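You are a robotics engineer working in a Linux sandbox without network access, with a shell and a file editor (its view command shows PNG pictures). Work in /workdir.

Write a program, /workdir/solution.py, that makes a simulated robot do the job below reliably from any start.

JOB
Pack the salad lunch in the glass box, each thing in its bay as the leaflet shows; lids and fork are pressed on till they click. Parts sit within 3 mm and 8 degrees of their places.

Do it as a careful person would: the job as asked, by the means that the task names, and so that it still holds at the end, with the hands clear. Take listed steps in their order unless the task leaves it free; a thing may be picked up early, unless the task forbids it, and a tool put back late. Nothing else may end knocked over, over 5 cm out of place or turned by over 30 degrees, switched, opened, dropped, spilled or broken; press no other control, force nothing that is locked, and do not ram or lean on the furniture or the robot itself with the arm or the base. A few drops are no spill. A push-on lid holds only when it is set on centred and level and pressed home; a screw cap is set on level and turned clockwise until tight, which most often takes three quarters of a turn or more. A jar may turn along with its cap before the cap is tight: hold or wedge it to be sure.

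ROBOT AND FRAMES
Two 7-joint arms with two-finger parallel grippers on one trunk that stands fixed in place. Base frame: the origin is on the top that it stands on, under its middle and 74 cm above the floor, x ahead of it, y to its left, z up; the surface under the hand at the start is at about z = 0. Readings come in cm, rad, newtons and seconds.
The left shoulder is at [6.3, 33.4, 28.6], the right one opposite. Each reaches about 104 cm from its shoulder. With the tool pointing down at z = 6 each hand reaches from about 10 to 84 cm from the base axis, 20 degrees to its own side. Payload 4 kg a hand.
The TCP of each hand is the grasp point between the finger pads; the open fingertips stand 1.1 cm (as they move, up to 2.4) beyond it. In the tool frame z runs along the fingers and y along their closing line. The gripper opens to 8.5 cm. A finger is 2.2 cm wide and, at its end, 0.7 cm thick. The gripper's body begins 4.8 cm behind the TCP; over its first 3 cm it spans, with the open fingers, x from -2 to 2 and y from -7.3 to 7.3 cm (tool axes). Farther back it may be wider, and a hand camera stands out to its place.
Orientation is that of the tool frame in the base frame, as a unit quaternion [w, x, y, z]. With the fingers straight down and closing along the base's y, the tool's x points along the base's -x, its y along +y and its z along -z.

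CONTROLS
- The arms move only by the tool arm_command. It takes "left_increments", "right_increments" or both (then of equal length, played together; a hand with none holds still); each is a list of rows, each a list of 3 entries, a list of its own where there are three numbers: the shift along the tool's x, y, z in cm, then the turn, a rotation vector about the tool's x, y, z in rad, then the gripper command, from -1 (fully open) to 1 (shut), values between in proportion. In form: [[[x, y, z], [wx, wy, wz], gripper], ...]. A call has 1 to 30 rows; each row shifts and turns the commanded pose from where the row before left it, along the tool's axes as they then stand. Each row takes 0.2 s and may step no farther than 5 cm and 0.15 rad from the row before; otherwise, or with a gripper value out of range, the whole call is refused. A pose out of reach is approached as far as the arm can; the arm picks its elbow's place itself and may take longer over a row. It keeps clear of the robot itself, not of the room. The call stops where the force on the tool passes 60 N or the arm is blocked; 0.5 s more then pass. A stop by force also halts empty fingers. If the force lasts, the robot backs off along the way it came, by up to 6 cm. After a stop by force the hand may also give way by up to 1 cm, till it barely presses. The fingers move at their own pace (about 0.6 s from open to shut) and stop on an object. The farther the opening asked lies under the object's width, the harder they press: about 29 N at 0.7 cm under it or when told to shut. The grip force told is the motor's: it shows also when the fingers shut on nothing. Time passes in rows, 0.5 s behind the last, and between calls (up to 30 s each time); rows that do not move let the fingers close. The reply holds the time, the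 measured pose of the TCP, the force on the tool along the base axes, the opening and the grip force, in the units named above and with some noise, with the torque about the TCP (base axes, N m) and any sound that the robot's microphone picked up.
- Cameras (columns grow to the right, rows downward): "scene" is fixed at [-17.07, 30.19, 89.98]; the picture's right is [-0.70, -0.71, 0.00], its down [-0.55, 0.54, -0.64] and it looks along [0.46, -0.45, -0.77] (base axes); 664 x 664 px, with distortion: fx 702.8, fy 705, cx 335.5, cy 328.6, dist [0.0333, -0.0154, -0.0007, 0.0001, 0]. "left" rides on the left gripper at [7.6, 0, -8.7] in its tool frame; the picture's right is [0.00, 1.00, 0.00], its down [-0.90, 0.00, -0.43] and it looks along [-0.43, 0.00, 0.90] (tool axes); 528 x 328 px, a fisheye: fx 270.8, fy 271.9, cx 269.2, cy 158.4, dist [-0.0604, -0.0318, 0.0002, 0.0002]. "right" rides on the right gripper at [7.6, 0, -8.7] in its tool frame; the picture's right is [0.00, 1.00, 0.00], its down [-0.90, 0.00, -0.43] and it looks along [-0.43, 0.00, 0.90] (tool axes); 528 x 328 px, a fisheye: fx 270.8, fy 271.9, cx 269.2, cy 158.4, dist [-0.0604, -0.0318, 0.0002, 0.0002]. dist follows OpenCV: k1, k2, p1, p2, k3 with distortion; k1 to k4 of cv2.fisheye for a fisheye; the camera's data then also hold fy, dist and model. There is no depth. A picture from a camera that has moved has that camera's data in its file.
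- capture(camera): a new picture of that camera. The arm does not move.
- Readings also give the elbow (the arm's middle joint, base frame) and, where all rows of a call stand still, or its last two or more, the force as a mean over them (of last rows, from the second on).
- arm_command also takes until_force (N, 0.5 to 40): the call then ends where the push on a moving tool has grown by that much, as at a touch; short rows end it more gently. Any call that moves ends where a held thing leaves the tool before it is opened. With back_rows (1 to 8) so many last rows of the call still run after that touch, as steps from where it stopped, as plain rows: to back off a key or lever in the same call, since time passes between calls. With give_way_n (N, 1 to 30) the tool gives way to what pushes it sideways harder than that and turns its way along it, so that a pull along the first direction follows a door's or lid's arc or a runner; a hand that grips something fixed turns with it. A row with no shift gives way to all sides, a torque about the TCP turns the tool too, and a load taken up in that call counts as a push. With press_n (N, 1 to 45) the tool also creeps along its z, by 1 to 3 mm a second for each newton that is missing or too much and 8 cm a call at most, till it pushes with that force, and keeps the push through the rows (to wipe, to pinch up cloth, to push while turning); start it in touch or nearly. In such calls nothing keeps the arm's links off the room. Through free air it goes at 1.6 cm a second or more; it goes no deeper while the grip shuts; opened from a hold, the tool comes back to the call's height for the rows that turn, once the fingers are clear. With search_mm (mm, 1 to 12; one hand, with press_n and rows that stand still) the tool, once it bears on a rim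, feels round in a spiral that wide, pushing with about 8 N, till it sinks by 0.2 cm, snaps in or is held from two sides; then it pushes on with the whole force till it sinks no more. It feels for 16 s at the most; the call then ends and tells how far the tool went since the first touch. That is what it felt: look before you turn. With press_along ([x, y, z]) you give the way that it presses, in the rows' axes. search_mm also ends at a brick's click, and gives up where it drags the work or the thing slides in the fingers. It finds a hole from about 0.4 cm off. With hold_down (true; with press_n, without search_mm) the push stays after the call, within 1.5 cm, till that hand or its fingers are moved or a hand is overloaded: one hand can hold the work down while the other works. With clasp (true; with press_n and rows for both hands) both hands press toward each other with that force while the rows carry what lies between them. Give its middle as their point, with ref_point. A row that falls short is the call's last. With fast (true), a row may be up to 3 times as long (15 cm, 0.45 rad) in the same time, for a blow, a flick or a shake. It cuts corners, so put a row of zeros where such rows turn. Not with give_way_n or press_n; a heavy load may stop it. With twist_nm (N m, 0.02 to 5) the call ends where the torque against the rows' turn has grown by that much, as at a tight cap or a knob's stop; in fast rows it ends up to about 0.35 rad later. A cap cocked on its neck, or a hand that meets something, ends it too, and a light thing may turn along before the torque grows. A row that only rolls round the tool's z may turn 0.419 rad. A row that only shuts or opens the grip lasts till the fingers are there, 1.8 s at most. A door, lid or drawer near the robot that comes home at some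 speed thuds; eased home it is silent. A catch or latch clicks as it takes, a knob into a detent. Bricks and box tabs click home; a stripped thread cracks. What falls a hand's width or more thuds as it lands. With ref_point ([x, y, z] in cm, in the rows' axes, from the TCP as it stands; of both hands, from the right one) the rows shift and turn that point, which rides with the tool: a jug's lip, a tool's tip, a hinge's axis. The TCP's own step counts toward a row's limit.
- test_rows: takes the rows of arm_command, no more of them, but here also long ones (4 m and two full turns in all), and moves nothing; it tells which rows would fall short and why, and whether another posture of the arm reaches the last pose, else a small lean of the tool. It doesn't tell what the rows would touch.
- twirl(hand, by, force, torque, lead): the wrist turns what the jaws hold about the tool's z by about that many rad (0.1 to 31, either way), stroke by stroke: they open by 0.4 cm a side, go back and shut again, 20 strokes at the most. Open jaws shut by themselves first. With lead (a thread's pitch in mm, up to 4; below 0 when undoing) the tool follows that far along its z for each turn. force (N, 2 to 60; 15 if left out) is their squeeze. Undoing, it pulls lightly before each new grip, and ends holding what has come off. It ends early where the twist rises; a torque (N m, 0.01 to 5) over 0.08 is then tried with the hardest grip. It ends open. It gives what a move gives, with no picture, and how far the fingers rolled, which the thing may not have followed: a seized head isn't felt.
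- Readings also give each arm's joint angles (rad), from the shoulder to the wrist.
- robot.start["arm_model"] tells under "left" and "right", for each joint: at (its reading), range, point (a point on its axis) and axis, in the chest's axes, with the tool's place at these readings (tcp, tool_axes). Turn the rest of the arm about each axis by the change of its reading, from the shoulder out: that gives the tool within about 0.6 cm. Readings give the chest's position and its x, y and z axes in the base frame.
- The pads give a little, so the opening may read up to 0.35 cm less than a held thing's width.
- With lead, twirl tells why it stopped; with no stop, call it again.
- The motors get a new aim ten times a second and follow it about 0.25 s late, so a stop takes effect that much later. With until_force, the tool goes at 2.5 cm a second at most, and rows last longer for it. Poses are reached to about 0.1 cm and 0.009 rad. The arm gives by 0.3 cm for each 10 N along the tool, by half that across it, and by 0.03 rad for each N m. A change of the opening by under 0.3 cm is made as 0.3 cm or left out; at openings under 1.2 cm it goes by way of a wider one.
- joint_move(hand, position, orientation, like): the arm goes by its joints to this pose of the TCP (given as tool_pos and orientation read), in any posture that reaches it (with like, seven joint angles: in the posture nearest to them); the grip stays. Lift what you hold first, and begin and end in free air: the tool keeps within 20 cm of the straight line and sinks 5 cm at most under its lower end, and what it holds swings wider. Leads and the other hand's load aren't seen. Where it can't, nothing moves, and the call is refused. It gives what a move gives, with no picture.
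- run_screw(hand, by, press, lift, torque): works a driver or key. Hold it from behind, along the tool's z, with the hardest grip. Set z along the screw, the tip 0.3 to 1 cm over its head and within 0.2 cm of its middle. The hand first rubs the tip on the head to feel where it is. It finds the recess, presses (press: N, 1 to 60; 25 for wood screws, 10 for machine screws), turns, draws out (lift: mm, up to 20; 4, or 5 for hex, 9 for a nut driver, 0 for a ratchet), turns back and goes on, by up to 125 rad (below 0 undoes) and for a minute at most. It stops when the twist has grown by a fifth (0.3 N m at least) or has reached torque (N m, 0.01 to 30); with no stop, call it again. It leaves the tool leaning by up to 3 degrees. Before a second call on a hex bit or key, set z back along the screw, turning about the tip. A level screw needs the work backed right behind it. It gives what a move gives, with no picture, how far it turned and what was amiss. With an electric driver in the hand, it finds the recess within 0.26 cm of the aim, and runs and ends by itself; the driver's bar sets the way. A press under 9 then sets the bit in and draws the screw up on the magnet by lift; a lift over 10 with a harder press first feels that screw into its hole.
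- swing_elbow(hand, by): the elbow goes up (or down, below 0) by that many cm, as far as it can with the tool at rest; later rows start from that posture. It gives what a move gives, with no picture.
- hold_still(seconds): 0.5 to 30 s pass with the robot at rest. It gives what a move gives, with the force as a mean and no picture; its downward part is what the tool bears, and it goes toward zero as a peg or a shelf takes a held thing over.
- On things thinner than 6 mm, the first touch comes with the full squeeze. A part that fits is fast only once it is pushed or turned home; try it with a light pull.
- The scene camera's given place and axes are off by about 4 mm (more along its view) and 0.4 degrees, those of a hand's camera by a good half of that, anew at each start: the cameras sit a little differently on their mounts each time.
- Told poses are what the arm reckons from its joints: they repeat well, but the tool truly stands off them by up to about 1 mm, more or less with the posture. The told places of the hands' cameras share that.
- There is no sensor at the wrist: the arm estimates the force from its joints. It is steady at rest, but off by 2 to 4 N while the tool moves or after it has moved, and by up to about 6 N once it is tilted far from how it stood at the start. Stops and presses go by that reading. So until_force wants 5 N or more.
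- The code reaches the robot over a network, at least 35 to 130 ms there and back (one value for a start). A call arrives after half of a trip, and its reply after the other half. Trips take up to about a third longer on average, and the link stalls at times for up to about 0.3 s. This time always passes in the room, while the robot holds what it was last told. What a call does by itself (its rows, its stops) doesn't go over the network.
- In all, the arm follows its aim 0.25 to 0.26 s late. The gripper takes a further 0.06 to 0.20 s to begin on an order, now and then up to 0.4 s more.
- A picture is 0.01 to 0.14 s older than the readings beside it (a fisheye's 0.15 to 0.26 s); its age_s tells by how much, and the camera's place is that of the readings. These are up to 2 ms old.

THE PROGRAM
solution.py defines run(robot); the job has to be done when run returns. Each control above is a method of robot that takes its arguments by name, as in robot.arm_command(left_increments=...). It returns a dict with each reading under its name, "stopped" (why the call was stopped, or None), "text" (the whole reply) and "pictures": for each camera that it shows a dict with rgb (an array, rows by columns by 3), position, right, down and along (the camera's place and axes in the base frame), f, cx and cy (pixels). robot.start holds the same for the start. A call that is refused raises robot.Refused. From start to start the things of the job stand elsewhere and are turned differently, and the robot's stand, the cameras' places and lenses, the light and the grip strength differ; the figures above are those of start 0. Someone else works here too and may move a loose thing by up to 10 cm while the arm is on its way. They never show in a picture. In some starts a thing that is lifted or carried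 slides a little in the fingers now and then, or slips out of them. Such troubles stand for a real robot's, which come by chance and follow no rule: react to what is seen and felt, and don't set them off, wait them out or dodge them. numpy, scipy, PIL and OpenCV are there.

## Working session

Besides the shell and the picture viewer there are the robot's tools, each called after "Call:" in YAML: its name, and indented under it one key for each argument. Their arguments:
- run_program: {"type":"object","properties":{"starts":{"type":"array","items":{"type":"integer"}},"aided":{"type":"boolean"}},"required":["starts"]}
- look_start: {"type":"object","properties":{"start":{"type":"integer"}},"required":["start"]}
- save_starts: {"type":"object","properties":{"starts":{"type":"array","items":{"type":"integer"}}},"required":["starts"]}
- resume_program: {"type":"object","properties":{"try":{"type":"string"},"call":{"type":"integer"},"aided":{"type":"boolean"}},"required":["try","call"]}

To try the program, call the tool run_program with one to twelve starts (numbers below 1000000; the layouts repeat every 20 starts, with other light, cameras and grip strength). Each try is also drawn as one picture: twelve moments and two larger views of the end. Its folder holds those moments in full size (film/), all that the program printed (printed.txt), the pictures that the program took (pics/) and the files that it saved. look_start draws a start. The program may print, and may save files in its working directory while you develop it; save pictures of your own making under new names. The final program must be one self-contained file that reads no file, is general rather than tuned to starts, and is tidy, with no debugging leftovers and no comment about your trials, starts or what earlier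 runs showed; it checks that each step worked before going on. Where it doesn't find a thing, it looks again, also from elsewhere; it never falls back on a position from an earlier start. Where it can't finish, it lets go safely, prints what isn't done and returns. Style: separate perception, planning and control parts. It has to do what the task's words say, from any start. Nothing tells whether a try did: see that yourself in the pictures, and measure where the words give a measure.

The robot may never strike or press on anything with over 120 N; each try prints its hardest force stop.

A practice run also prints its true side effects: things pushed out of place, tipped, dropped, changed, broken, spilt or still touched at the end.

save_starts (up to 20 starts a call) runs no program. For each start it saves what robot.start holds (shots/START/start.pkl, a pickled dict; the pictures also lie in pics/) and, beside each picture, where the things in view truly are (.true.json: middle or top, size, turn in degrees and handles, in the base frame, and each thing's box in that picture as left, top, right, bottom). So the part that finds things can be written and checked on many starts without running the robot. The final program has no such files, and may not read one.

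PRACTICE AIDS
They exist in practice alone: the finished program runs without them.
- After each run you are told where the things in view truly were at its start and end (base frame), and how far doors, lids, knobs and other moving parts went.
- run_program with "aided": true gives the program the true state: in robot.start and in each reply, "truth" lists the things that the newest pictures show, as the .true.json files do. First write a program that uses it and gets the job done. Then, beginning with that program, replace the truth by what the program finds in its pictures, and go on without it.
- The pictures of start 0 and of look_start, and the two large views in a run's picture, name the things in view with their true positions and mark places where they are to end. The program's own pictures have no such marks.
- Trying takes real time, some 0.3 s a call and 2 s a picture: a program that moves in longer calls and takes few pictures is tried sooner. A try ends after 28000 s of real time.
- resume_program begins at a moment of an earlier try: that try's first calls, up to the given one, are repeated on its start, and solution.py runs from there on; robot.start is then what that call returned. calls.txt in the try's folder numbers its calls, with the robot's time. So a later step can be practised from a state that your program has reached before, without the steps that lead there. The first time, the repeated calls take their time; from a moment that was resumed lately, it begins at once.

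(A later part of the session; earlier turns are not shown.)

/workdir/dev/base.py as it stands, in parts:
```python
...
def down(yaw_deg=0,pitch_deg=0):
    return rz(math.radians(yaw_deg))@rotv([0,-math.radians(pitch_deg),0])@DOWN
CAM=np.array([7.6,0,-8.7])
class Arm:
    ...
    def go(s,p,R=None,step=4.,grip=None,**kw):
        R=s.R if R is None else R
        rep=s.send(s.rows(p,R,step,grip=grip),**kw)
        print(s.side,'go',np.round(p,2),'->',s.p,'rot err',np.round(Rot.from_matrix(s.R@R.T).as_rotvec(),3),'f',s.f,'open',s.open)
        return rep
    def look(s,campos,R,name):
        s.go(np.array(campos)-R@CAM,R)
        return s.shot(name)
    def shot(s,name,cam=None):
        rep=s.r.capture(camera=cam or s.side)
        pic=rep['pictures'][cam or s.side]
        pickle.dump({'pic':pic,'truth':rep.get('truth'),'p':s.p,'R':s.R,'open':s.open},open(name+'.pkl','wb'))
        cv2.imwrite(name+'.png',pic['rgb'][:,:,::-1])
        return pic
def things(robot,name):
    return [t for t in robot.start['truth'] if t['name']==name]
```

Call:
run_program:
  starts: [0]
  aided: true

```text
start 0: the program ran to its end; ended at 20 s after 21 calls; force stops 0; side effects: none; picture: runs/003_start0/film.png
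truly, at the start (base frame, cm): glass lunch box middle [29.4, -9.6, 3.2], turned 170.0 degrees; long divider middle [34.8, 28.0, 3.6], turned 1.0 degrees; short divider middle [34.9, 22.7, 3.6], turned 1.0 degrees; short divider middle [34.9, 17.4, 3.6], turned 1.0 degrees; lettuce chunk middle [37.0, 7.8, 3.1], turned 16.0 degrees; boiled egg half middle [29.4, 4.4, 2.3], turned 101.0 degrees; dressing pot middle [22.6, -25.6, 2.9], turned -91.0 degrees; bacon pot middle [22.5, -33.1, 2.9], turned -91.0 degrees; pot lid middle [19.9, -41.8, 1.8], turned -26.0 degrees; pot lid middle [29.9, -32.5, 1.8], turned 86.0 degrees; lunch box lid middle [38.6, -48.5, 2.6], turned -147.0 degrees; travel fork middle [24.5, 22.2, 1.7], turned -87.0 degrees; lunch leaflet middle [58.3, -11.8, 13.3], turned -89.0 degrees; prep board middle [31.3, -37.7, 0.6], turned -91.0 degrees; prep board middle [32.9, 17.5, 1.1], turned -89.0 degrees
truly, at the end (base frame, cm): glass lunch box middle [29.4, -9.6, 3.2], turned 170.0 degrees; long divider middle [34.8, 28.0, 3.6], turned 1.0 degrees; short divider middle [34.9, 22.7, 3.6], turned 1.0 degrees; short divider middle [34.9, 17.4, 3.6], turned 1.0 degrees; lettuce chunk middle [37.0, 7.8, 3.1], turned 16.0 degrees; boiled egg half middle [29.4, 4.4, 2.3], turned 101.0 degrees; dressing pot middle [22.6, -25.6, 2.9], turned -91.0 degrees; bacon pot middle [22.5, -33.1, 2.9], turned -91.0 degrees; pot lid middle [19.9, -41.8, 1.8], turned -26.0 degrees; pot lid middle [29.9, -32.5, 1.8], turned 86.0 degrees; lunch box lid middle [38.6, -48.5, 2.6], turned -147.0 degrees; travel fork middle [24.5, 22.2, 1.7], turned -87.0 degrees; lunch leaflet middle [58.3, -11.8, 13.3], turned -89.0 degrees; prep board middle [32.9, 17.5, 1.1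], turned -89.0 degrees; prep board middle [31.3, -37.7, 0.6], turned -91.0 degrees
.   ] f [ 1.2 -0.6 -0.4] open 8.52
time: 1.4
left_tool_pos: [45.96, -0.02, 36.21]
left_orientation: [0.0, 0.0, 1.0, 0.0]
left_force: [0.0, -0.5, 0.8]
left_ft_torque: [0.08, 0.03, 0.03]
left_opening: 8.52
left_gripper_force: 0.0
left_joint angles: [0.696, 0.508, 0.017, 1.005, -0.009, 1.628, 2.461]
left_elbow: [22.01, 20.3, 65.31]
right_tool_pos: [35.01, -50.02, 34.95]
right_orientation: [0.001, 0.0, 1.0, 0.003]
right_force: [1.2, -0.6, -0.4]
right_ft_torque: [-0.02, 0.26, -0.01]
right_opening: 8.52
right_gripper_force: 0.1
right_joint angles: [0.597, 0.091, 1.258, 1.686, -0.093, 1.429, -2.468]
right_elbow: [10.2, -31.32, 70.41]
right joints allow a turn about the tool's z of: [1.571, -5.585]
chest position: [0.01, 0.0, 28.59]
chest axes: [[1.0, -0.0001, 0.0], [0.0001, 1.0, 0.0], [0.0, 0.0, 1.0]]
dict_keys(['stopped', 'text', 'time', 'left_tool_pos', 'left_orientation', 'left_force', 'left_ft_torque', 'left_opening', 'left_gripper_force', 'left_joint angles', 'left_elbow', 'right_tool_pos', 'right_orientation', 'right_force', 'right_ft_torque', 'right_opening', 'right_gripper_force', 'right_joint angles', 'right_elbow', "right joints allow a turn about the tool's z of", 'chest position', 'chest axes', 'truth', 'pictures']) dict_keys([])
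left go [ 35.  -11.8  36. ] -> [ 34.97 -11.83  36.09] rot err [ 0.004 -0.002  0.   ] f [-1.2 -0.7  1.9] open 8.52
left go [ 39.88 -11.8   24.55] -> [ 39.92 -11.78  24.5 ] rot err [ 0.003  0.005 -0.001] f [-1.   0.2  2.1] open 8.52
left go [53.73  1.2  23.1 ] -> [53.74  1.24 22.98] rot err [-0.005  0.003 -0.004] f [1.1 0.1 0. ] open 8.52
left go [ 53.73 -11.8   23.1 ] -> [ 53.77 -11.87  23.19] rot err [ 0.001 -0.003  0.009] f [ 0.7  1.  -0.8] open 8.52
left go [ 53.73 -24.8   23.1 ] -> [ 53.63 -24.75  23.1 ] rot err [ 0.001 -0.002 -0.002] f [-0.2 -0.5  1.6] open 8.52
left go [ 50.1  -24.8   15.97] -> [ 50.17 -24.82  15.94] rot err [-0.001 -0.003 -0.003] f [0.1 0.  3.3] open 8.52
left go [ 50.1  -11.8   15.97] -> [ 49.95 -11.8   16.03] rot err [-0.001  0.001  0.002] f [0.1 0.2 1.1] open 8.52
left go [50.1   1.2  15.97] -> [50.15  1.19 15.94] rot err [-0.002  0.003 -0.001] f [-0.7 -0.2  0.8] open 8.52
left go [ 35.  -11.8  30. ] -> [ 35.02 -11.79  29.91] rot err [ 0.002 -0.006 -0.004] f [-0.1 -0.9  0.7] open 8.52
left go [32.61 -9.6  14.9 ] -> [32.52 -9.69 14.94] rot err [-0.003  0.007  0.003] f [-0.8 -1.  -1.1] open 8.52
left go [28.  -9.6 13.3] -> [28.04 -9.61 13.32] rot err [ 0.006 -0.004  0.   ] f [ 1.1 -0.8  1.9] open 8.52
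```

```bash
cd /workdir; ls runs/003_start0 runs/003_start0/*/; cat > dev/mont.py <<'E'
import sys,cv2,numpy as np
# usage: mont.py out cols scale rot files...
out,cols,sc,rot=sys.argv[1],int(sys.argv[2]),float(sys.argv[3]),int(sys.argv[4])
ims=[]
for f in sys.argv[5:]:
    im=cv2.imread(f)
    if rot: im=im[::-1,::-1].copy()
    im=cv2.resize(im,None,fx=sc,fy=sc,interpolation=cv2.INTER_CUBIC if sc>1 else cv2.INTER_AREA)
    cv2.putText(im,f.split('/')[-1][:-4],(4,14),0,.45,(255,255,0),1)
    ims.append(im)
h=max(i.shape[0] for i in ims);w=max(i.shape[1] for i in ims)
M=np.zeros((h*((len(ims)+cols-1)//cols),w*cols,3),np.uint8)
for k,i in enumerate(ims): M[k//cols*h:k//cols*h+i.shape[0],k%cols*w:k%cols*w+i.shape[1]]=i
cv2.imwrite(out,M)
E
D=$(dirname $(find runs/003_start0 -name leaf_all.png)); python3 dev/mont.py pics/a.png 2 1.5 1 $D/leaf_0*.png $D/leaf_1*.png
```

```text
runs/003_start0:
box_a.pkl
box_a.png
box_top.pkl
box_top.png
calls.txt
film
film.png
leaf_00.pkl
leaf_00.png
leaf_01.pkl
leaf_01.png
leaf_02.pkl
leaf_02.png
leaf_10.pkl
leaf_10.png
leaf_11.pkl
leaf_11.png
leaf_12.pkl
leaf_12.png
leaf_all.pkl
leaf_all.png
pics
printed.txt
solution.py

runs/003_start0/film/:
00_0s.png
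01_0s.png
02_6s.png
03_6s.png
04_6s.png
05_13s.png
06_13s.png
07_18s.png
08_18s.png
09_18s.png
10_20s.png
11_20s.png

runs/003_start0/pics/:
000_left.json
000_left.png
000_right.json
000_right.png
000_scene.json
000_scene.png
004_left.json
004_left.png
007_left.json
007_left.png
009_left.json
009_left.png
011_left.json
011_left.png
013_left.json
013_left.png
016_left.json
016_left.png
018_left.json
018_left.png
022_left.json
022_left.png
024_left.json
024_left.png
```

View /workdir/pics/a.png

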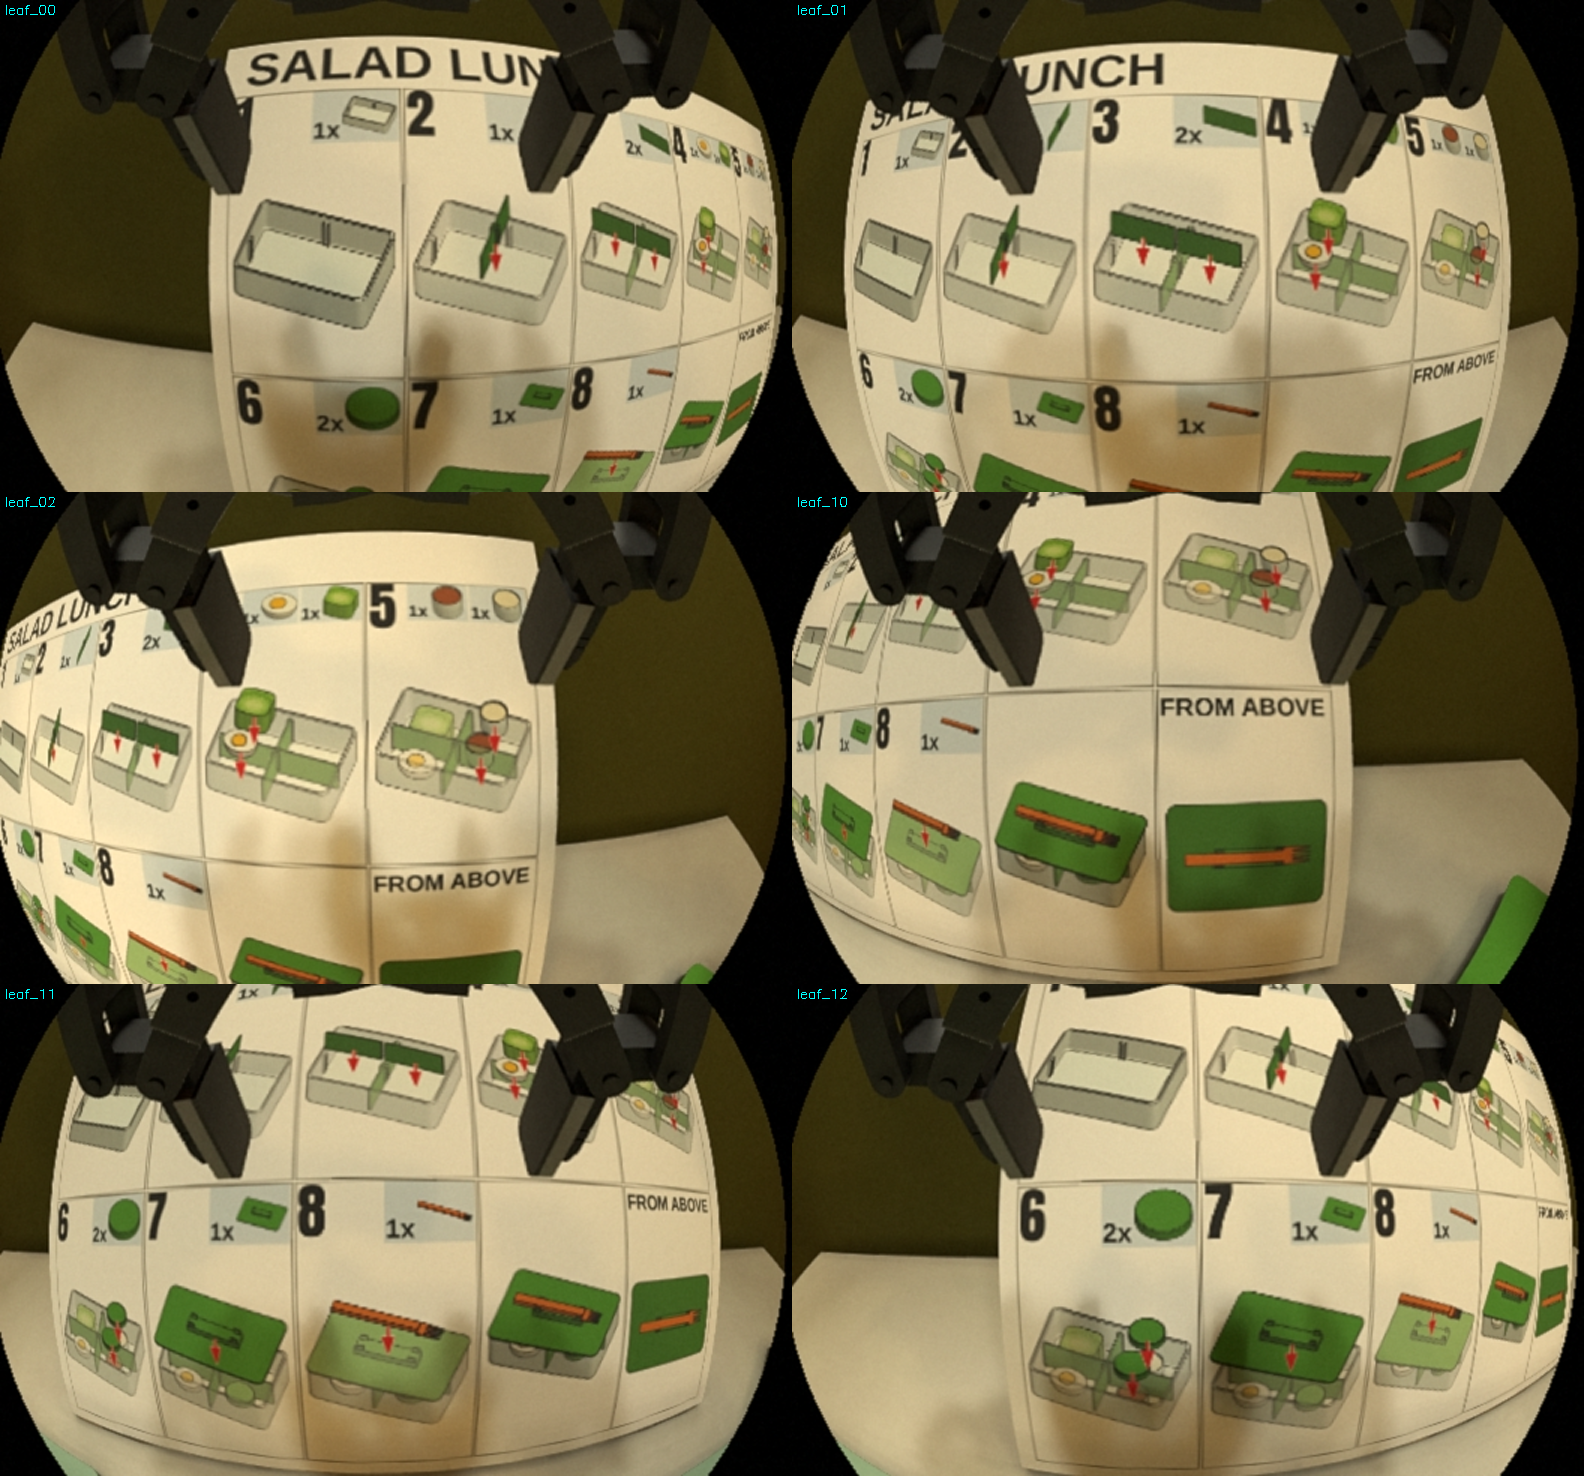

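```bash
cd /workdir; D=runs/003_start0; python3 dev/mont.py pics/a.png 1 2.2 1 $D/box_top.png $D/box_a.png; cat $D/calls.txt | head -8; head -c 1500 $D/printed.txt
```

```text
1 1.4 s arm_command
2 3.0 s arm_command
3 4.7 s arm_command
4 4.8 s capture
5 6.5 s arm_command
6 6.6 s capture
7 8.1 s arm_command
8 8.2 s capture
[{'name': 'glass lunch box', 'centre': [29.4, -9.6, 3.2], 'size': [20.0, 13.4, 6.3], 'yaw': 170.0, 'tilt': 0, 'foot_top_z': [0.0, 6.3]}, {'name': 'long divider', 'centre': [34.8, 28.0, 3.6], 'size': [12.3, 1.1, 4.8], 'yaw': 1.0, 'tilt': 0, 'foot_top_z': [1.2, 6.0]}, {'name': 'short divider', 'centre': [34.9, 22.7, 3.6], 'size': [9.2, 0.3, 4.8], 'yaw': 1.0, 'tilt': 0, 'foot_top_z': [1.2, 6.0]}, {'name': 'short divider', 'centre': [34.9, 17.4, 3.6], 'size': [9.2, 0.3, 4.8], 'yaw': 1.0, 'tilt': 0, 'foot_top_z': [1.2, 6.0]}, {'name': 'lettuce chunk', 'centre': [37.0, 7.8, 3.1], 'size': [5.5, 5.0, 3.8], 'yaw': 16.0, 'tilt': 0, 'foot_top_z': [1.2, 5.0]}, {'name': 'boiled egg half', 'centre': [29.4, 4.4, 2.3], 'size': [5.5, 4.3, 2.2], 'yaw': 101.0, 'tilt': 0, 'foot_top_z': [1.2, 3.4]}, {'name': 'dressing pot', 'centre': [22.6, -25.6, 2.9], 'size': [4.3, 4.3, 3.4], 'yaw': -91.0, 'tilt': 0, 'foot_top_z': [1.2, 4.6]}, {'name': 'bacon pot', 'centre': [22.5, -33.1, 2.9], 'size': [4.3, 4.3, 3.4], 'yaw': -91.0, 'tilt': 0, 'foot_top_z': [1.2, 4.6]}, {'name': 'pot lid', 'centre': [19.9, -41.8, 1.8], 'size': [5.0, 5.0, 1.1], 'yaw': -26.0, 'tilt': 0, 'foot_top_z': [1.2, 2.3]}, {'name': 'pot lid', 'centre': [29.9, -32.5, 1.8], 'size': [5.0, 5.0, 1.1], 'yaw': 86.0, 'tilt': 0, 'foot_top_z': [1.2, 2.3]}, {'name': 'lunch box lid', 'centre': [38.6, -48.5, 2.6], 'size': [20.4, 13.8, 2.7], 'yaw': -147.0, 'tilt': 0, 'foot_top_z': [1.2, 3.9]}, {'name': 'travel fork', 'centre': [24.5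, 22.2, 1.7], 'size':
```

View /workdir/pics/a.png

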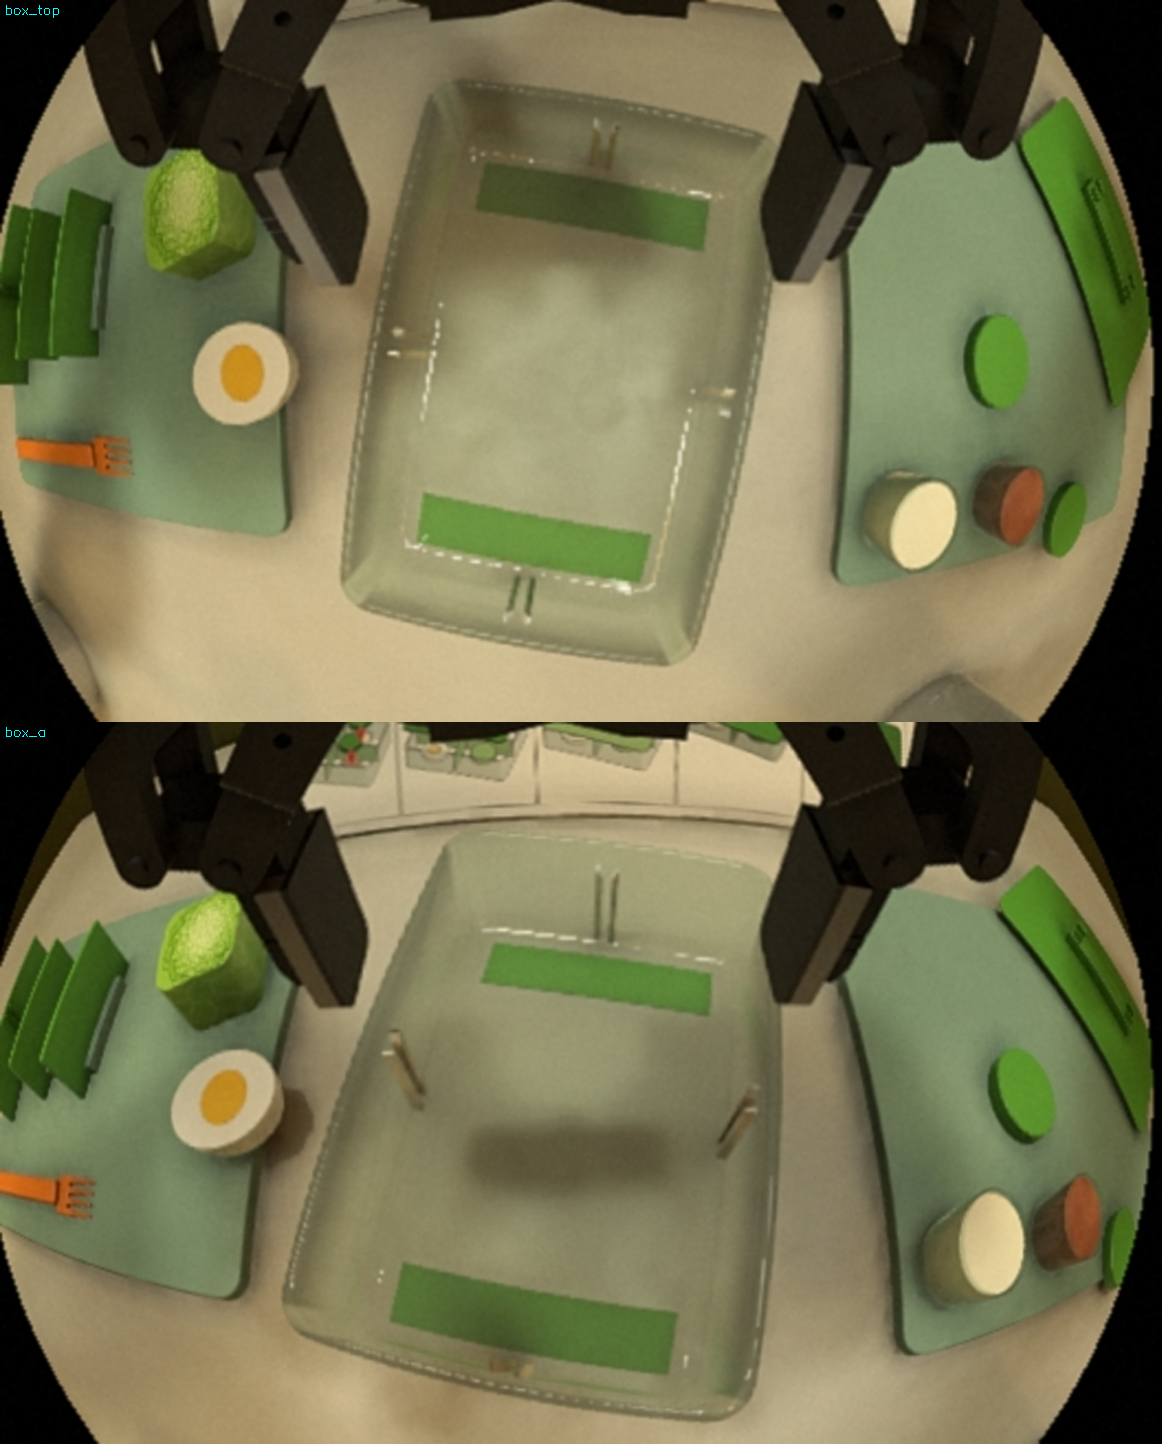

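View /workdir/runs/003_start0/film.png

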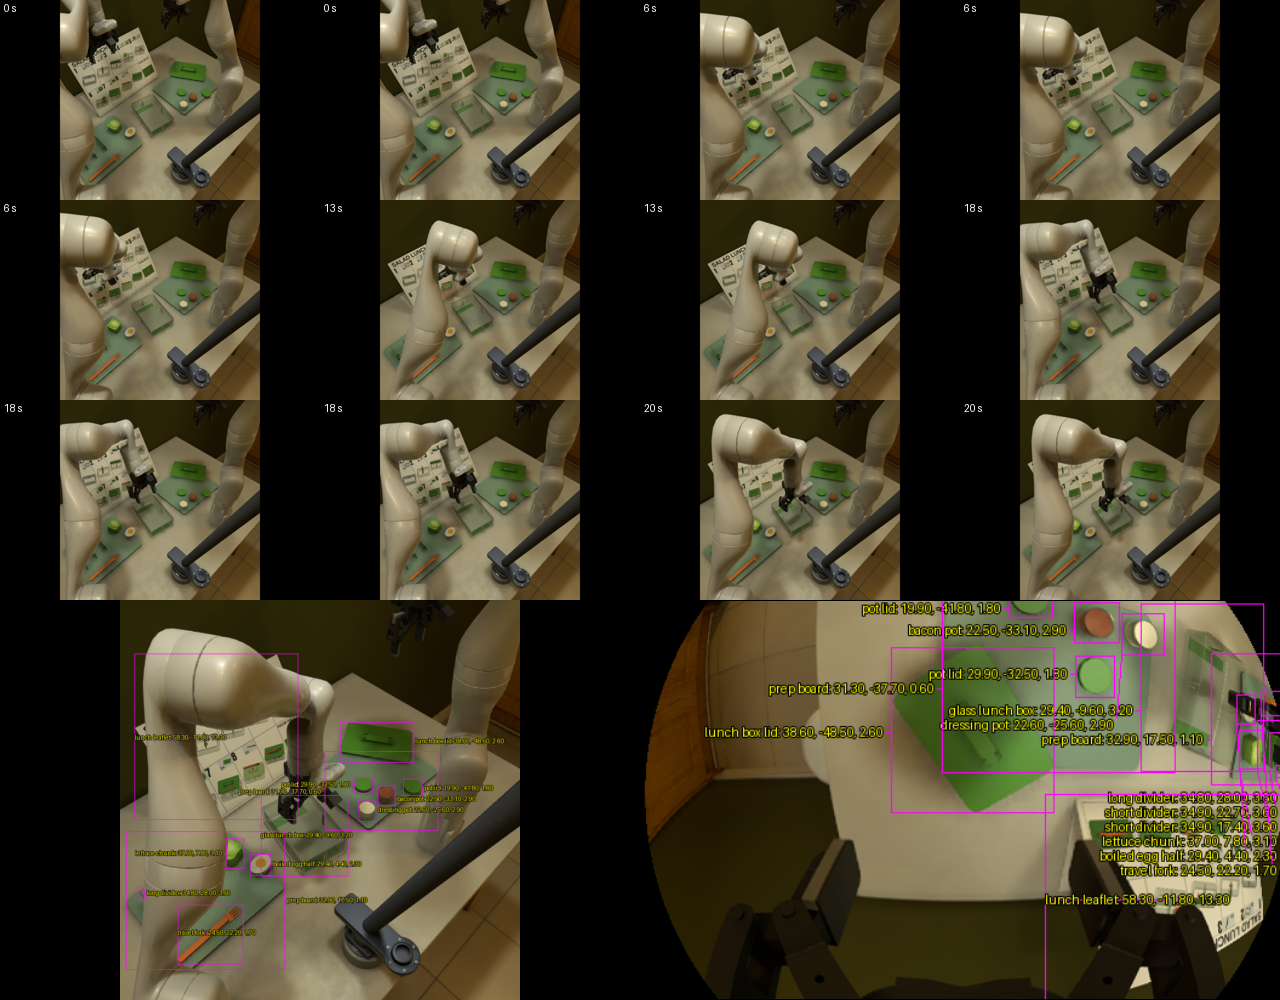

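```bash
cd /workdir/dev; cat >> base.py <<'E'
AX=np.array([-.43,0,.9027])
def aim(arm,target,dist,yaw,pitch,name,off=0.):
    """camera looks at target; off>0 moves target away from fingers (deg)"""
    R=down(yaw,pitch); a=math.radians(25.4-off); d=R@np.array([-math.sin(a),0,math.cos(a)])
    p=np.array(target)-dist*d-R@CAM
    z=max(arm.p[2],p[2],15)
    if np.linalg.norm(p[:2]-arm.p[:2])>1 or np.linalg.norm(R-arm.R)>.1:
        arm.go([arm.p[0],arm.p[1],z]); arm.go([p[0],p[1],z],R)
    arm.go(p,R)
    return arm.shot(name)
E
cat > e2.py <<'E'
def run(robot):
    L=Arm(robot,'left'); Rr=Arm(robot,'right')
    T=lambda n,i=0: things(robot,n)[i]['centre']
    L.go([35,10,32],down(0))
    lid=T('lunch box lid')
    aim(Rr,lid,17,33,-25,'lid_top')
    aim(Rr,lid,16,33,0,'lid_a',10)
    aim(Rr,lid,15,-57,0,'lid_b',10)
    aim(Rr,lid,17,-57,25,'lid_c',5)
    aim(Rr,lid,17,33,25,'lid_d',5)
    aim(Rr,T('bacon pot'),15,-90,0,'pot_a',10)
    aim(Rr,T('bacon pot'),18,-90,25,'pot_b',5)
    aim(Rr,T('bacon pot'),16,0,-25,'pot_c',5)
    Rr.go([35,-50,35],down(0))
    d=T('long divider')
    aim(L,d,17,0,-25,'div_top')
    aim(L,d,17,-90,10,'div_a',8)
    aim(L,d,17,-45,10,'div_b',8)
    aim(L,d,18,0,10,'div_c',8)
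    f=T('travel fork')
    aim(L,f,15,0,-25,'fork_top',0)
    aim(L,f,17,0,15,'fork_a',10)
    aim(L,T('boiled egg half'),15,0,-25,'egg_top',0)
    aim(L,T('boiled egg half'),18,0,25,'egg_a',5)
    aim(L,T('lettuce chunk'),15,16,-25,'let_top',0)
    aim(L,T('lettuce chunk'),18,-74,20,'let_a',5)
    b=T('glass lunch box')
    aim(L,b,21,-100,-25,'box_top1',0)
    aim(L,b,21,80,-25,'box_top2',0)
    aim(L,b,21,80,15,'box_s1',0)
    aim(L,b,22,-10,15,'box_s2',0)
    lf=T('lunch leaflet')
    L.go([35,lf[1],30],down(0))
    R=down(0,25)
    n=np.array([math.cos(math.radians(27)),0,-math.sin(math.radians(27))]); up=np.array([-n[2],0,n[0]])
    c=np.array([lf[0]-3,lf[1],13.3])
    for j,(u,ys) in enumerate(((4.5,(16,8,0,-8,-16)),(-5.5,(-16,-8,0,8,16)))):
        for i,y in enumerate(ys):
            L.look(c-12.5*n+up*u+[0,y,0],R,f'leaf_{j}{i}')
E
cat base.py e2.py > ../solution.py
```

```text
(no output)
```

Call:
run_program:
  starts: [0]
  aided: true

```text
start 0: the program ran to its end; ended at 122 s after 111 calls; force stops 0; side effects: none; picture: runs/004_start0/film.png
truly, at the start (base frame, cm): glass lunch box middle [29.4, -9.6, 3.2], turned 170.0 degrees; long divider middle [34.8, 28.0, 3.6], turned 1.0 degrees; short divider middle [34.9, 22.7, 3.6], turned 1.0 degrees; short divider middle [34.9, 17.4, 3.6], turned 1.0 degrees; lettuce chunk middle [37.0, 7.8, 3.1], turned 16.0 degrees; boiled egg half middle [29.4, 4.4, 2.3], turned 101.0 degrees; dressing pot middle [22.6, -25.6, 2.9], turned -91.0 degrees; bacon pot middle [22.5, -33.1, 2.9], turned -91.0 degrees; pot lid middle [19.9, -41.8, 1.8], turned -26.0 degrees; pot lid middle [29.9, -32.5, 1.8], turned 86.0 degrees; lunch box lid middle [38.6, -48.5, 2.6], turned -147.0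 degrees; travel fork middle [24.5, 22.2, 1.7], turned -87.0 degrees; lunch leaflet middle [58.3, -11.8, 13.3], turned -89.0 degrees; prep board middle [31.3, -37.7, 0.6], turned -91.0 degrees; prep board middle [32.9, 17.5, 1.1], turned -89.0 degrees
truly, at the end (base frame, cm): glass lunch box middle [29.4, -9.6, 3.2], turned 170.0 degrees; long divider middle [34.8, 28.0, 3.6], turned 1.0 degrees; short divider middle [34.9, 22.7, 3.6], turned 1.0 degrees; short divider middle [34.9, 17.4, 3.6], turned 1.0 degrees; lettuce chunk middle [37.0, 7.8, 3.1], turned 16.0 degrees; boiled egg half middle [29.4, 4.4, 2.3], turned 101.0 degrees; dressing pot middle [22.6, -25.6, 2.9], turned -91.0 degrees; bacon pot middle [22.5, -33.1, 2.9], turned -91.0 degrees; pot lid middle [19.9, -41.8, 1.8], turned -26.0 degrees; pot lid middle [29.9, -32.5, 1.8], turned 86.0 degrees; lunch box lid middle [38.6, -48.5, 2.6], turned -147.0 degrees; travel fork middle [24.5, 22.2, 1.7], turned -87.0 degrees; lunch leaflet middle [58.8, -11.5, 13.3], turned -89.0 degrees; prep board middle [32.9, 17.5, 1.1], turned -89.0 degrees; prep board middle [31.3, -37.7, 0.6], turned -91.0 degrees
 0.1] open 8.52
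left go [ 28.87 -12.62  15.  ] -> [ 28.93 -12.63  15.04] rot err [0.003 0.004 0.003] f [ 1.8 -0.5  1.4] open 8.52
left go [ 28.87 -12.62  13.1 ] -> [ 28.89 -12.54  13.07] rot err [-0.003 -0.004  0.003] f [ 1.7 -1.4  1.4] open 8.52
left go [ 28.89 -12.54  15.  ] -> [ 28.92 -12.62  15.01] rot err [-0.006  0.001 -0.001] f [0.6 0.6 1.1] open 8.52
left go [29.93 -6.58 15.  ] -> [29.92 -6.56 15.01] rot err [0.002 0.005 0.002] f [ 0.1 -0.9 -1. ] open 8.52
left go [29.93 -6.58 13.1 ] -> [29.87 -6.55 13.04] rot err [-0.004 -0.003 -0.002] f [-0.3  0.5  0.1] open 8.52
left go [29.87 -6.55 15.  ] -> [29.91 -6.49 15.11] rot err [ 0.002 -0.002 -0.001] f [ 0.  -0.2  0.4] open 8.52
left go [ 28.7  -13.56  15.  ] -> [ 28.7  -13.66  14.97] rot err [ 0.003 -0.003 -0.   ] f [ 1.8 -0.7 -1.3] open 8.52
left go [ 28.7  -13.56  12.76] -> [ 28.74 -13.5   12.76] rot err [0.001 0.003 0.001] f [ 2.1 -1.8  1.6] open 8.52
left go [ 28.74 -13.5   15.  ] -> [ 28.72 -13.51  14.94] rot err [-0.003  0.    -0.001] f [ 1.1 -0.9  0.4] open 8.52
left go [24.81 -8.79 15.  ] -> [24.73 -8.78 15.01] rot err [-0.003 -0.002 -0.004] f [0.4 2.  2.6] open 8.52
left go [24.81 -8.79 13.52] -> [24.87 -8.83 13.53] rot err [0.008 0.001 0.006] f [ 1.2 -0.2  1.8] open 8.52
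left go [ 35.  -11.8  30. ] -> [ 34.94 -11.71  30.02] rot err [-0.006 -0.002 -0.002] f [-0.2 -0.5  1.3] open 8.52
left go [56.77  4.2  18.31] -> [56.82  4.16 18.26] rot err [ 0.003  0.007 -0.003] f [-0.6 -1.5  0.8] open 8.52
left go [56.77 -3.8  18.31] -> [56.83 -3.78 18.33] rot err [ 0.005 -0.003  0.007] f [-0.4 -0.8  2.7] open 8.52
left go [ 56.77 -11.8   18.31] -> [ 56.7  -11.86  18.29] rot err [ 0.002 -0.005 -0.002] f [ 1.7 -0.7  1.3] open 8.52
left go [ 56.77 -19.8   18.31] -> [ 56.72 -19.68  18.34] rot err [0.    0.003 0.   ] f [-0.3 -0.3  1.6] open 8.52
left go [ 56.77 -27.8   18.31] -> [ 56.71 -27.78  18.43] rot err [-0.01   0.001 -0.002] f [0.1 0.7 1.5] open 8.52
left go [ 52.23 -27.8    9.4 ] -> [ 52.23 -27.81   9.33] rot err [0.004 0.001 0.001] f [-0.1  0.1  1.3] open 8.52
left go [ 52.23 -19.8    9.4 ] -> [ 52.27 -19.78   9.43] rot err [-0.004 -0.003 -0.001] f [-0.1  0.4  1.9] open 8.52
left go [ 52.23 -11.8    9.4 ] -> [ 52.22 -11.8    9.52] rot err [ 0.002 -0.001 -0.002] f [0.  1.  1.9] open 8.52
left go [52.23 -3.8   9.4 ] -> [52.25 -3.84  9.39] rot err [-0.002  0.003  0.002] f [1.3 0.6 2.1] open 8.52
left go [52.23  4.2   9.4 ] -> [52.25  4.19  9.33] rot err [ 0.006 -0.001  0.001] f [ 1.6 -1.3  1.7] open 8.52
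```

```bash
cd /workdir; D=runs/004_start0; python3 dev/mont.py pics/a.png 2 1.5 1 $D/lid_*.png $D/pot_b.png;  python3 dev/mont.py pics/b.png 2 1.5 1 $D/div_*.png $D/fork*.png
```

```text
(no output)
```

View /workdir/pics/a.png

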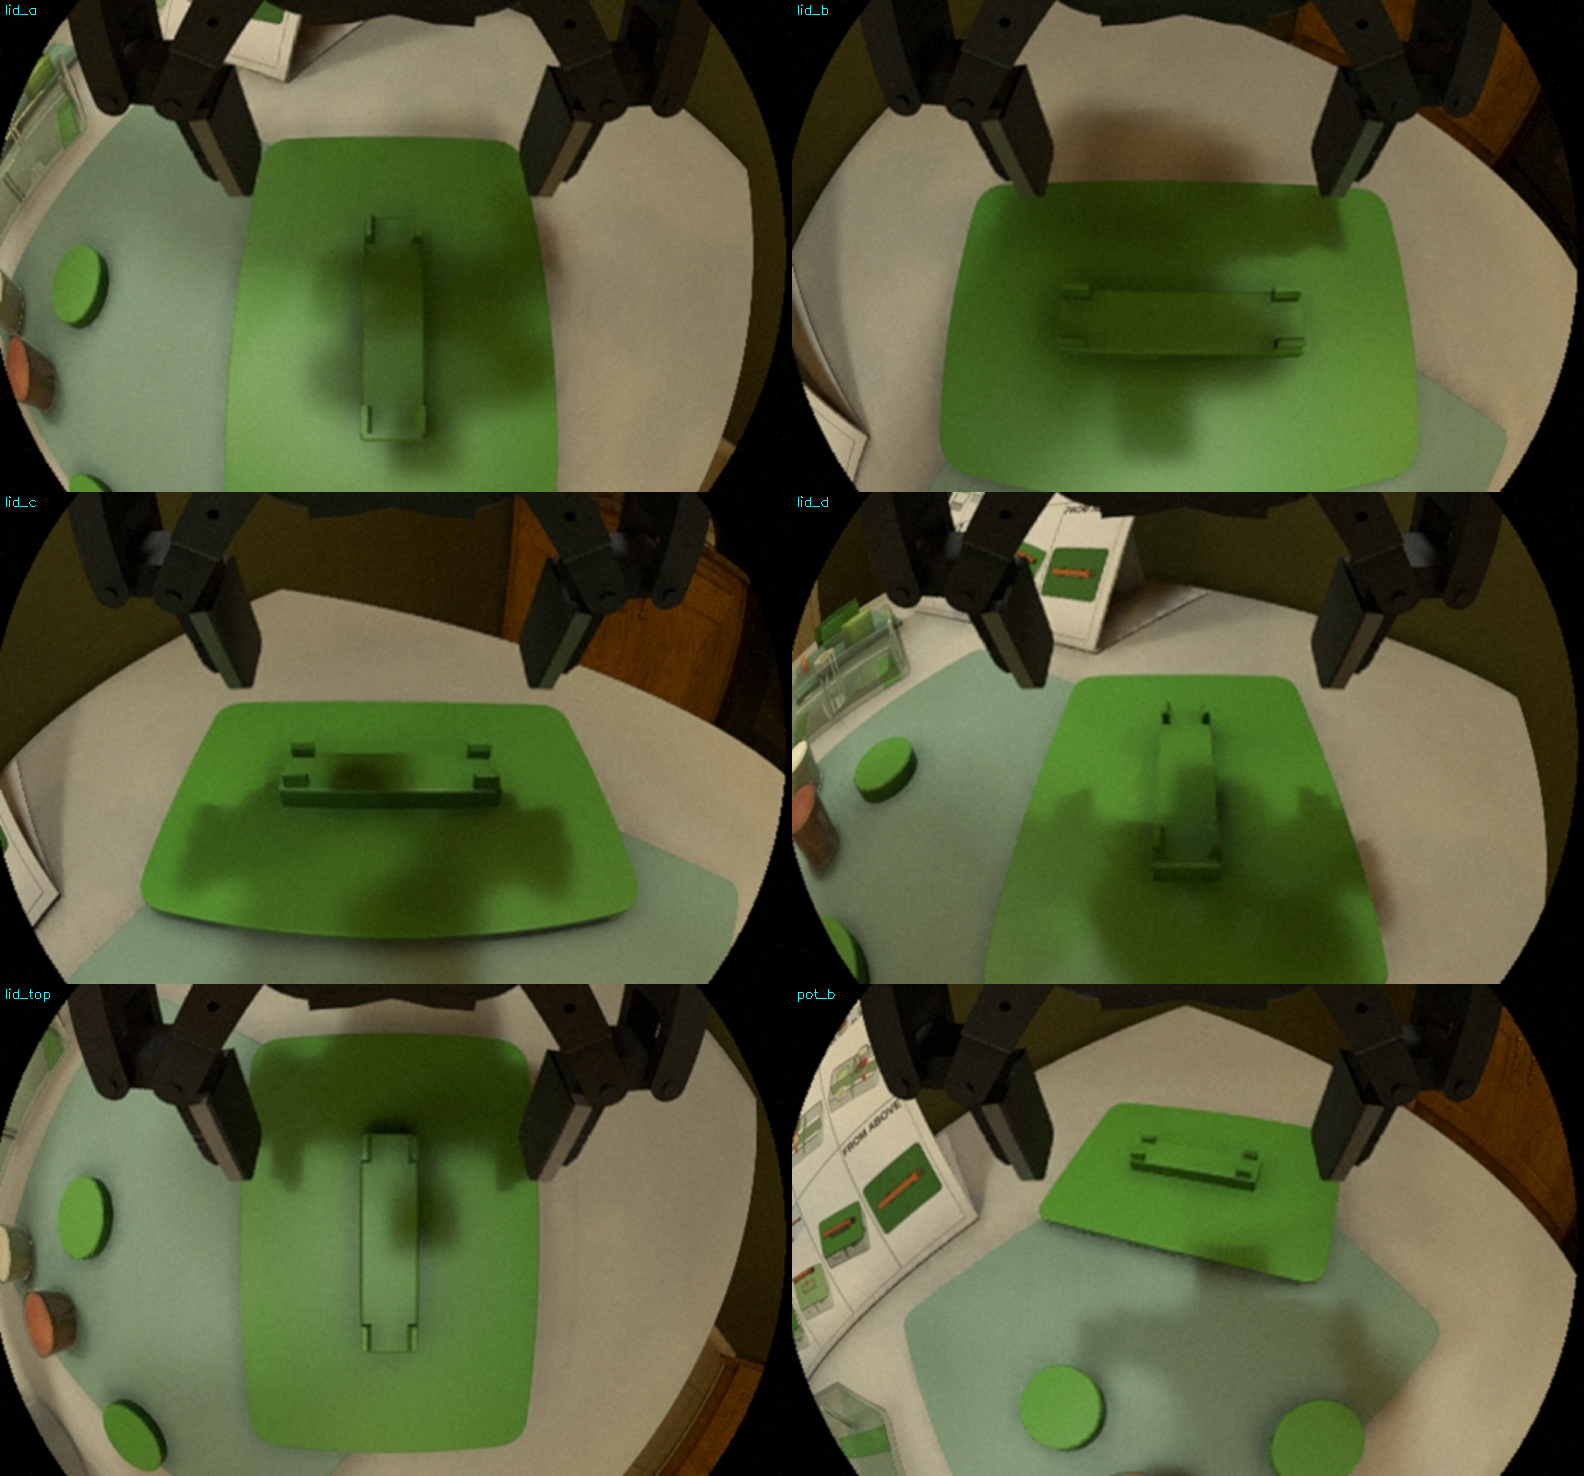

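View /workdir/pics/b.png

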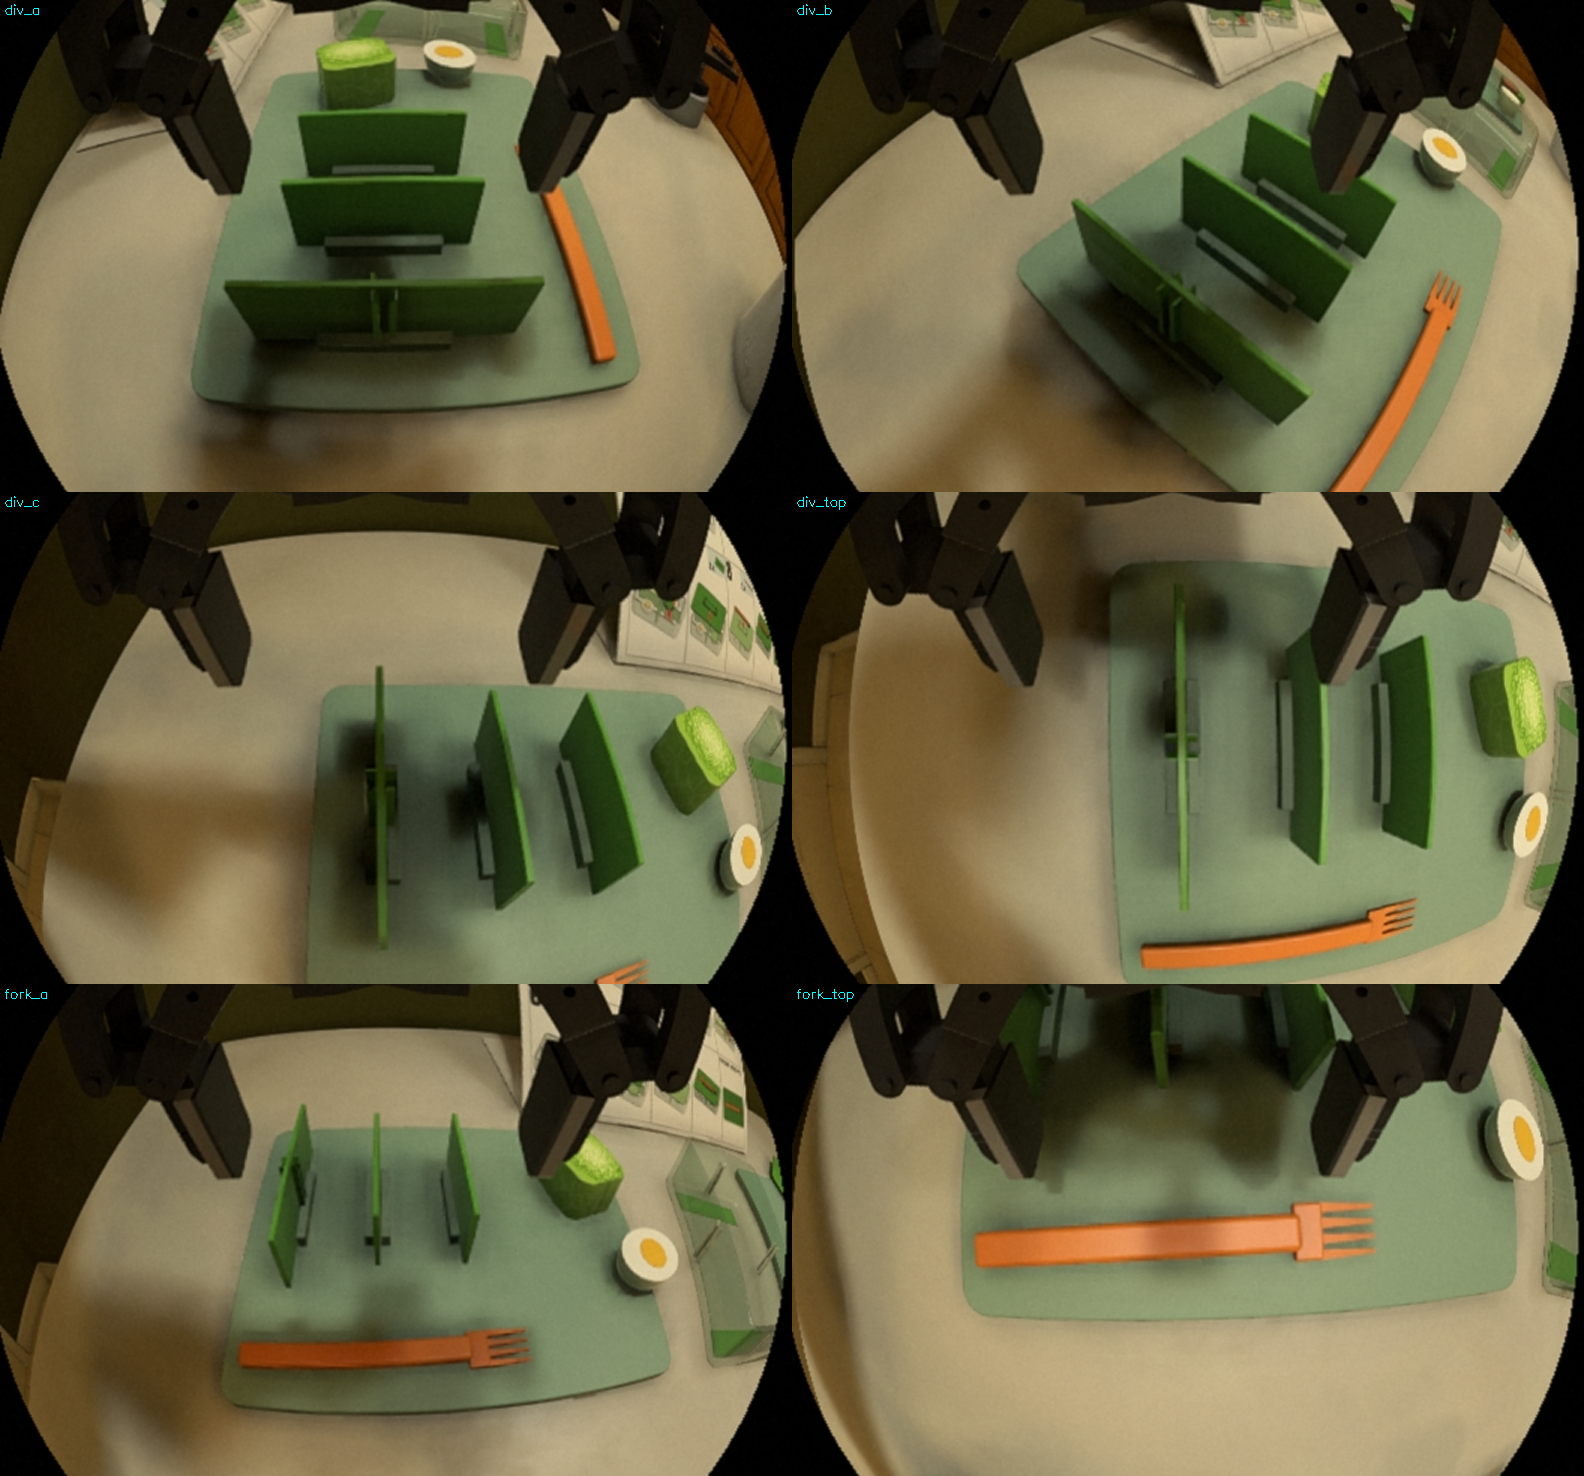

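```bash
cd /workdir; D=runs/004_start0; python3 dev/mont.py pics/a.png 2 1.4 1 $D/egg*.png $D/let_*.png $D/pot_a.png $D/pot_c.png;  python3 dev/mont.py pics/b.png 2 1.5 1 $D/box*.png
```

```text
(no output)
```

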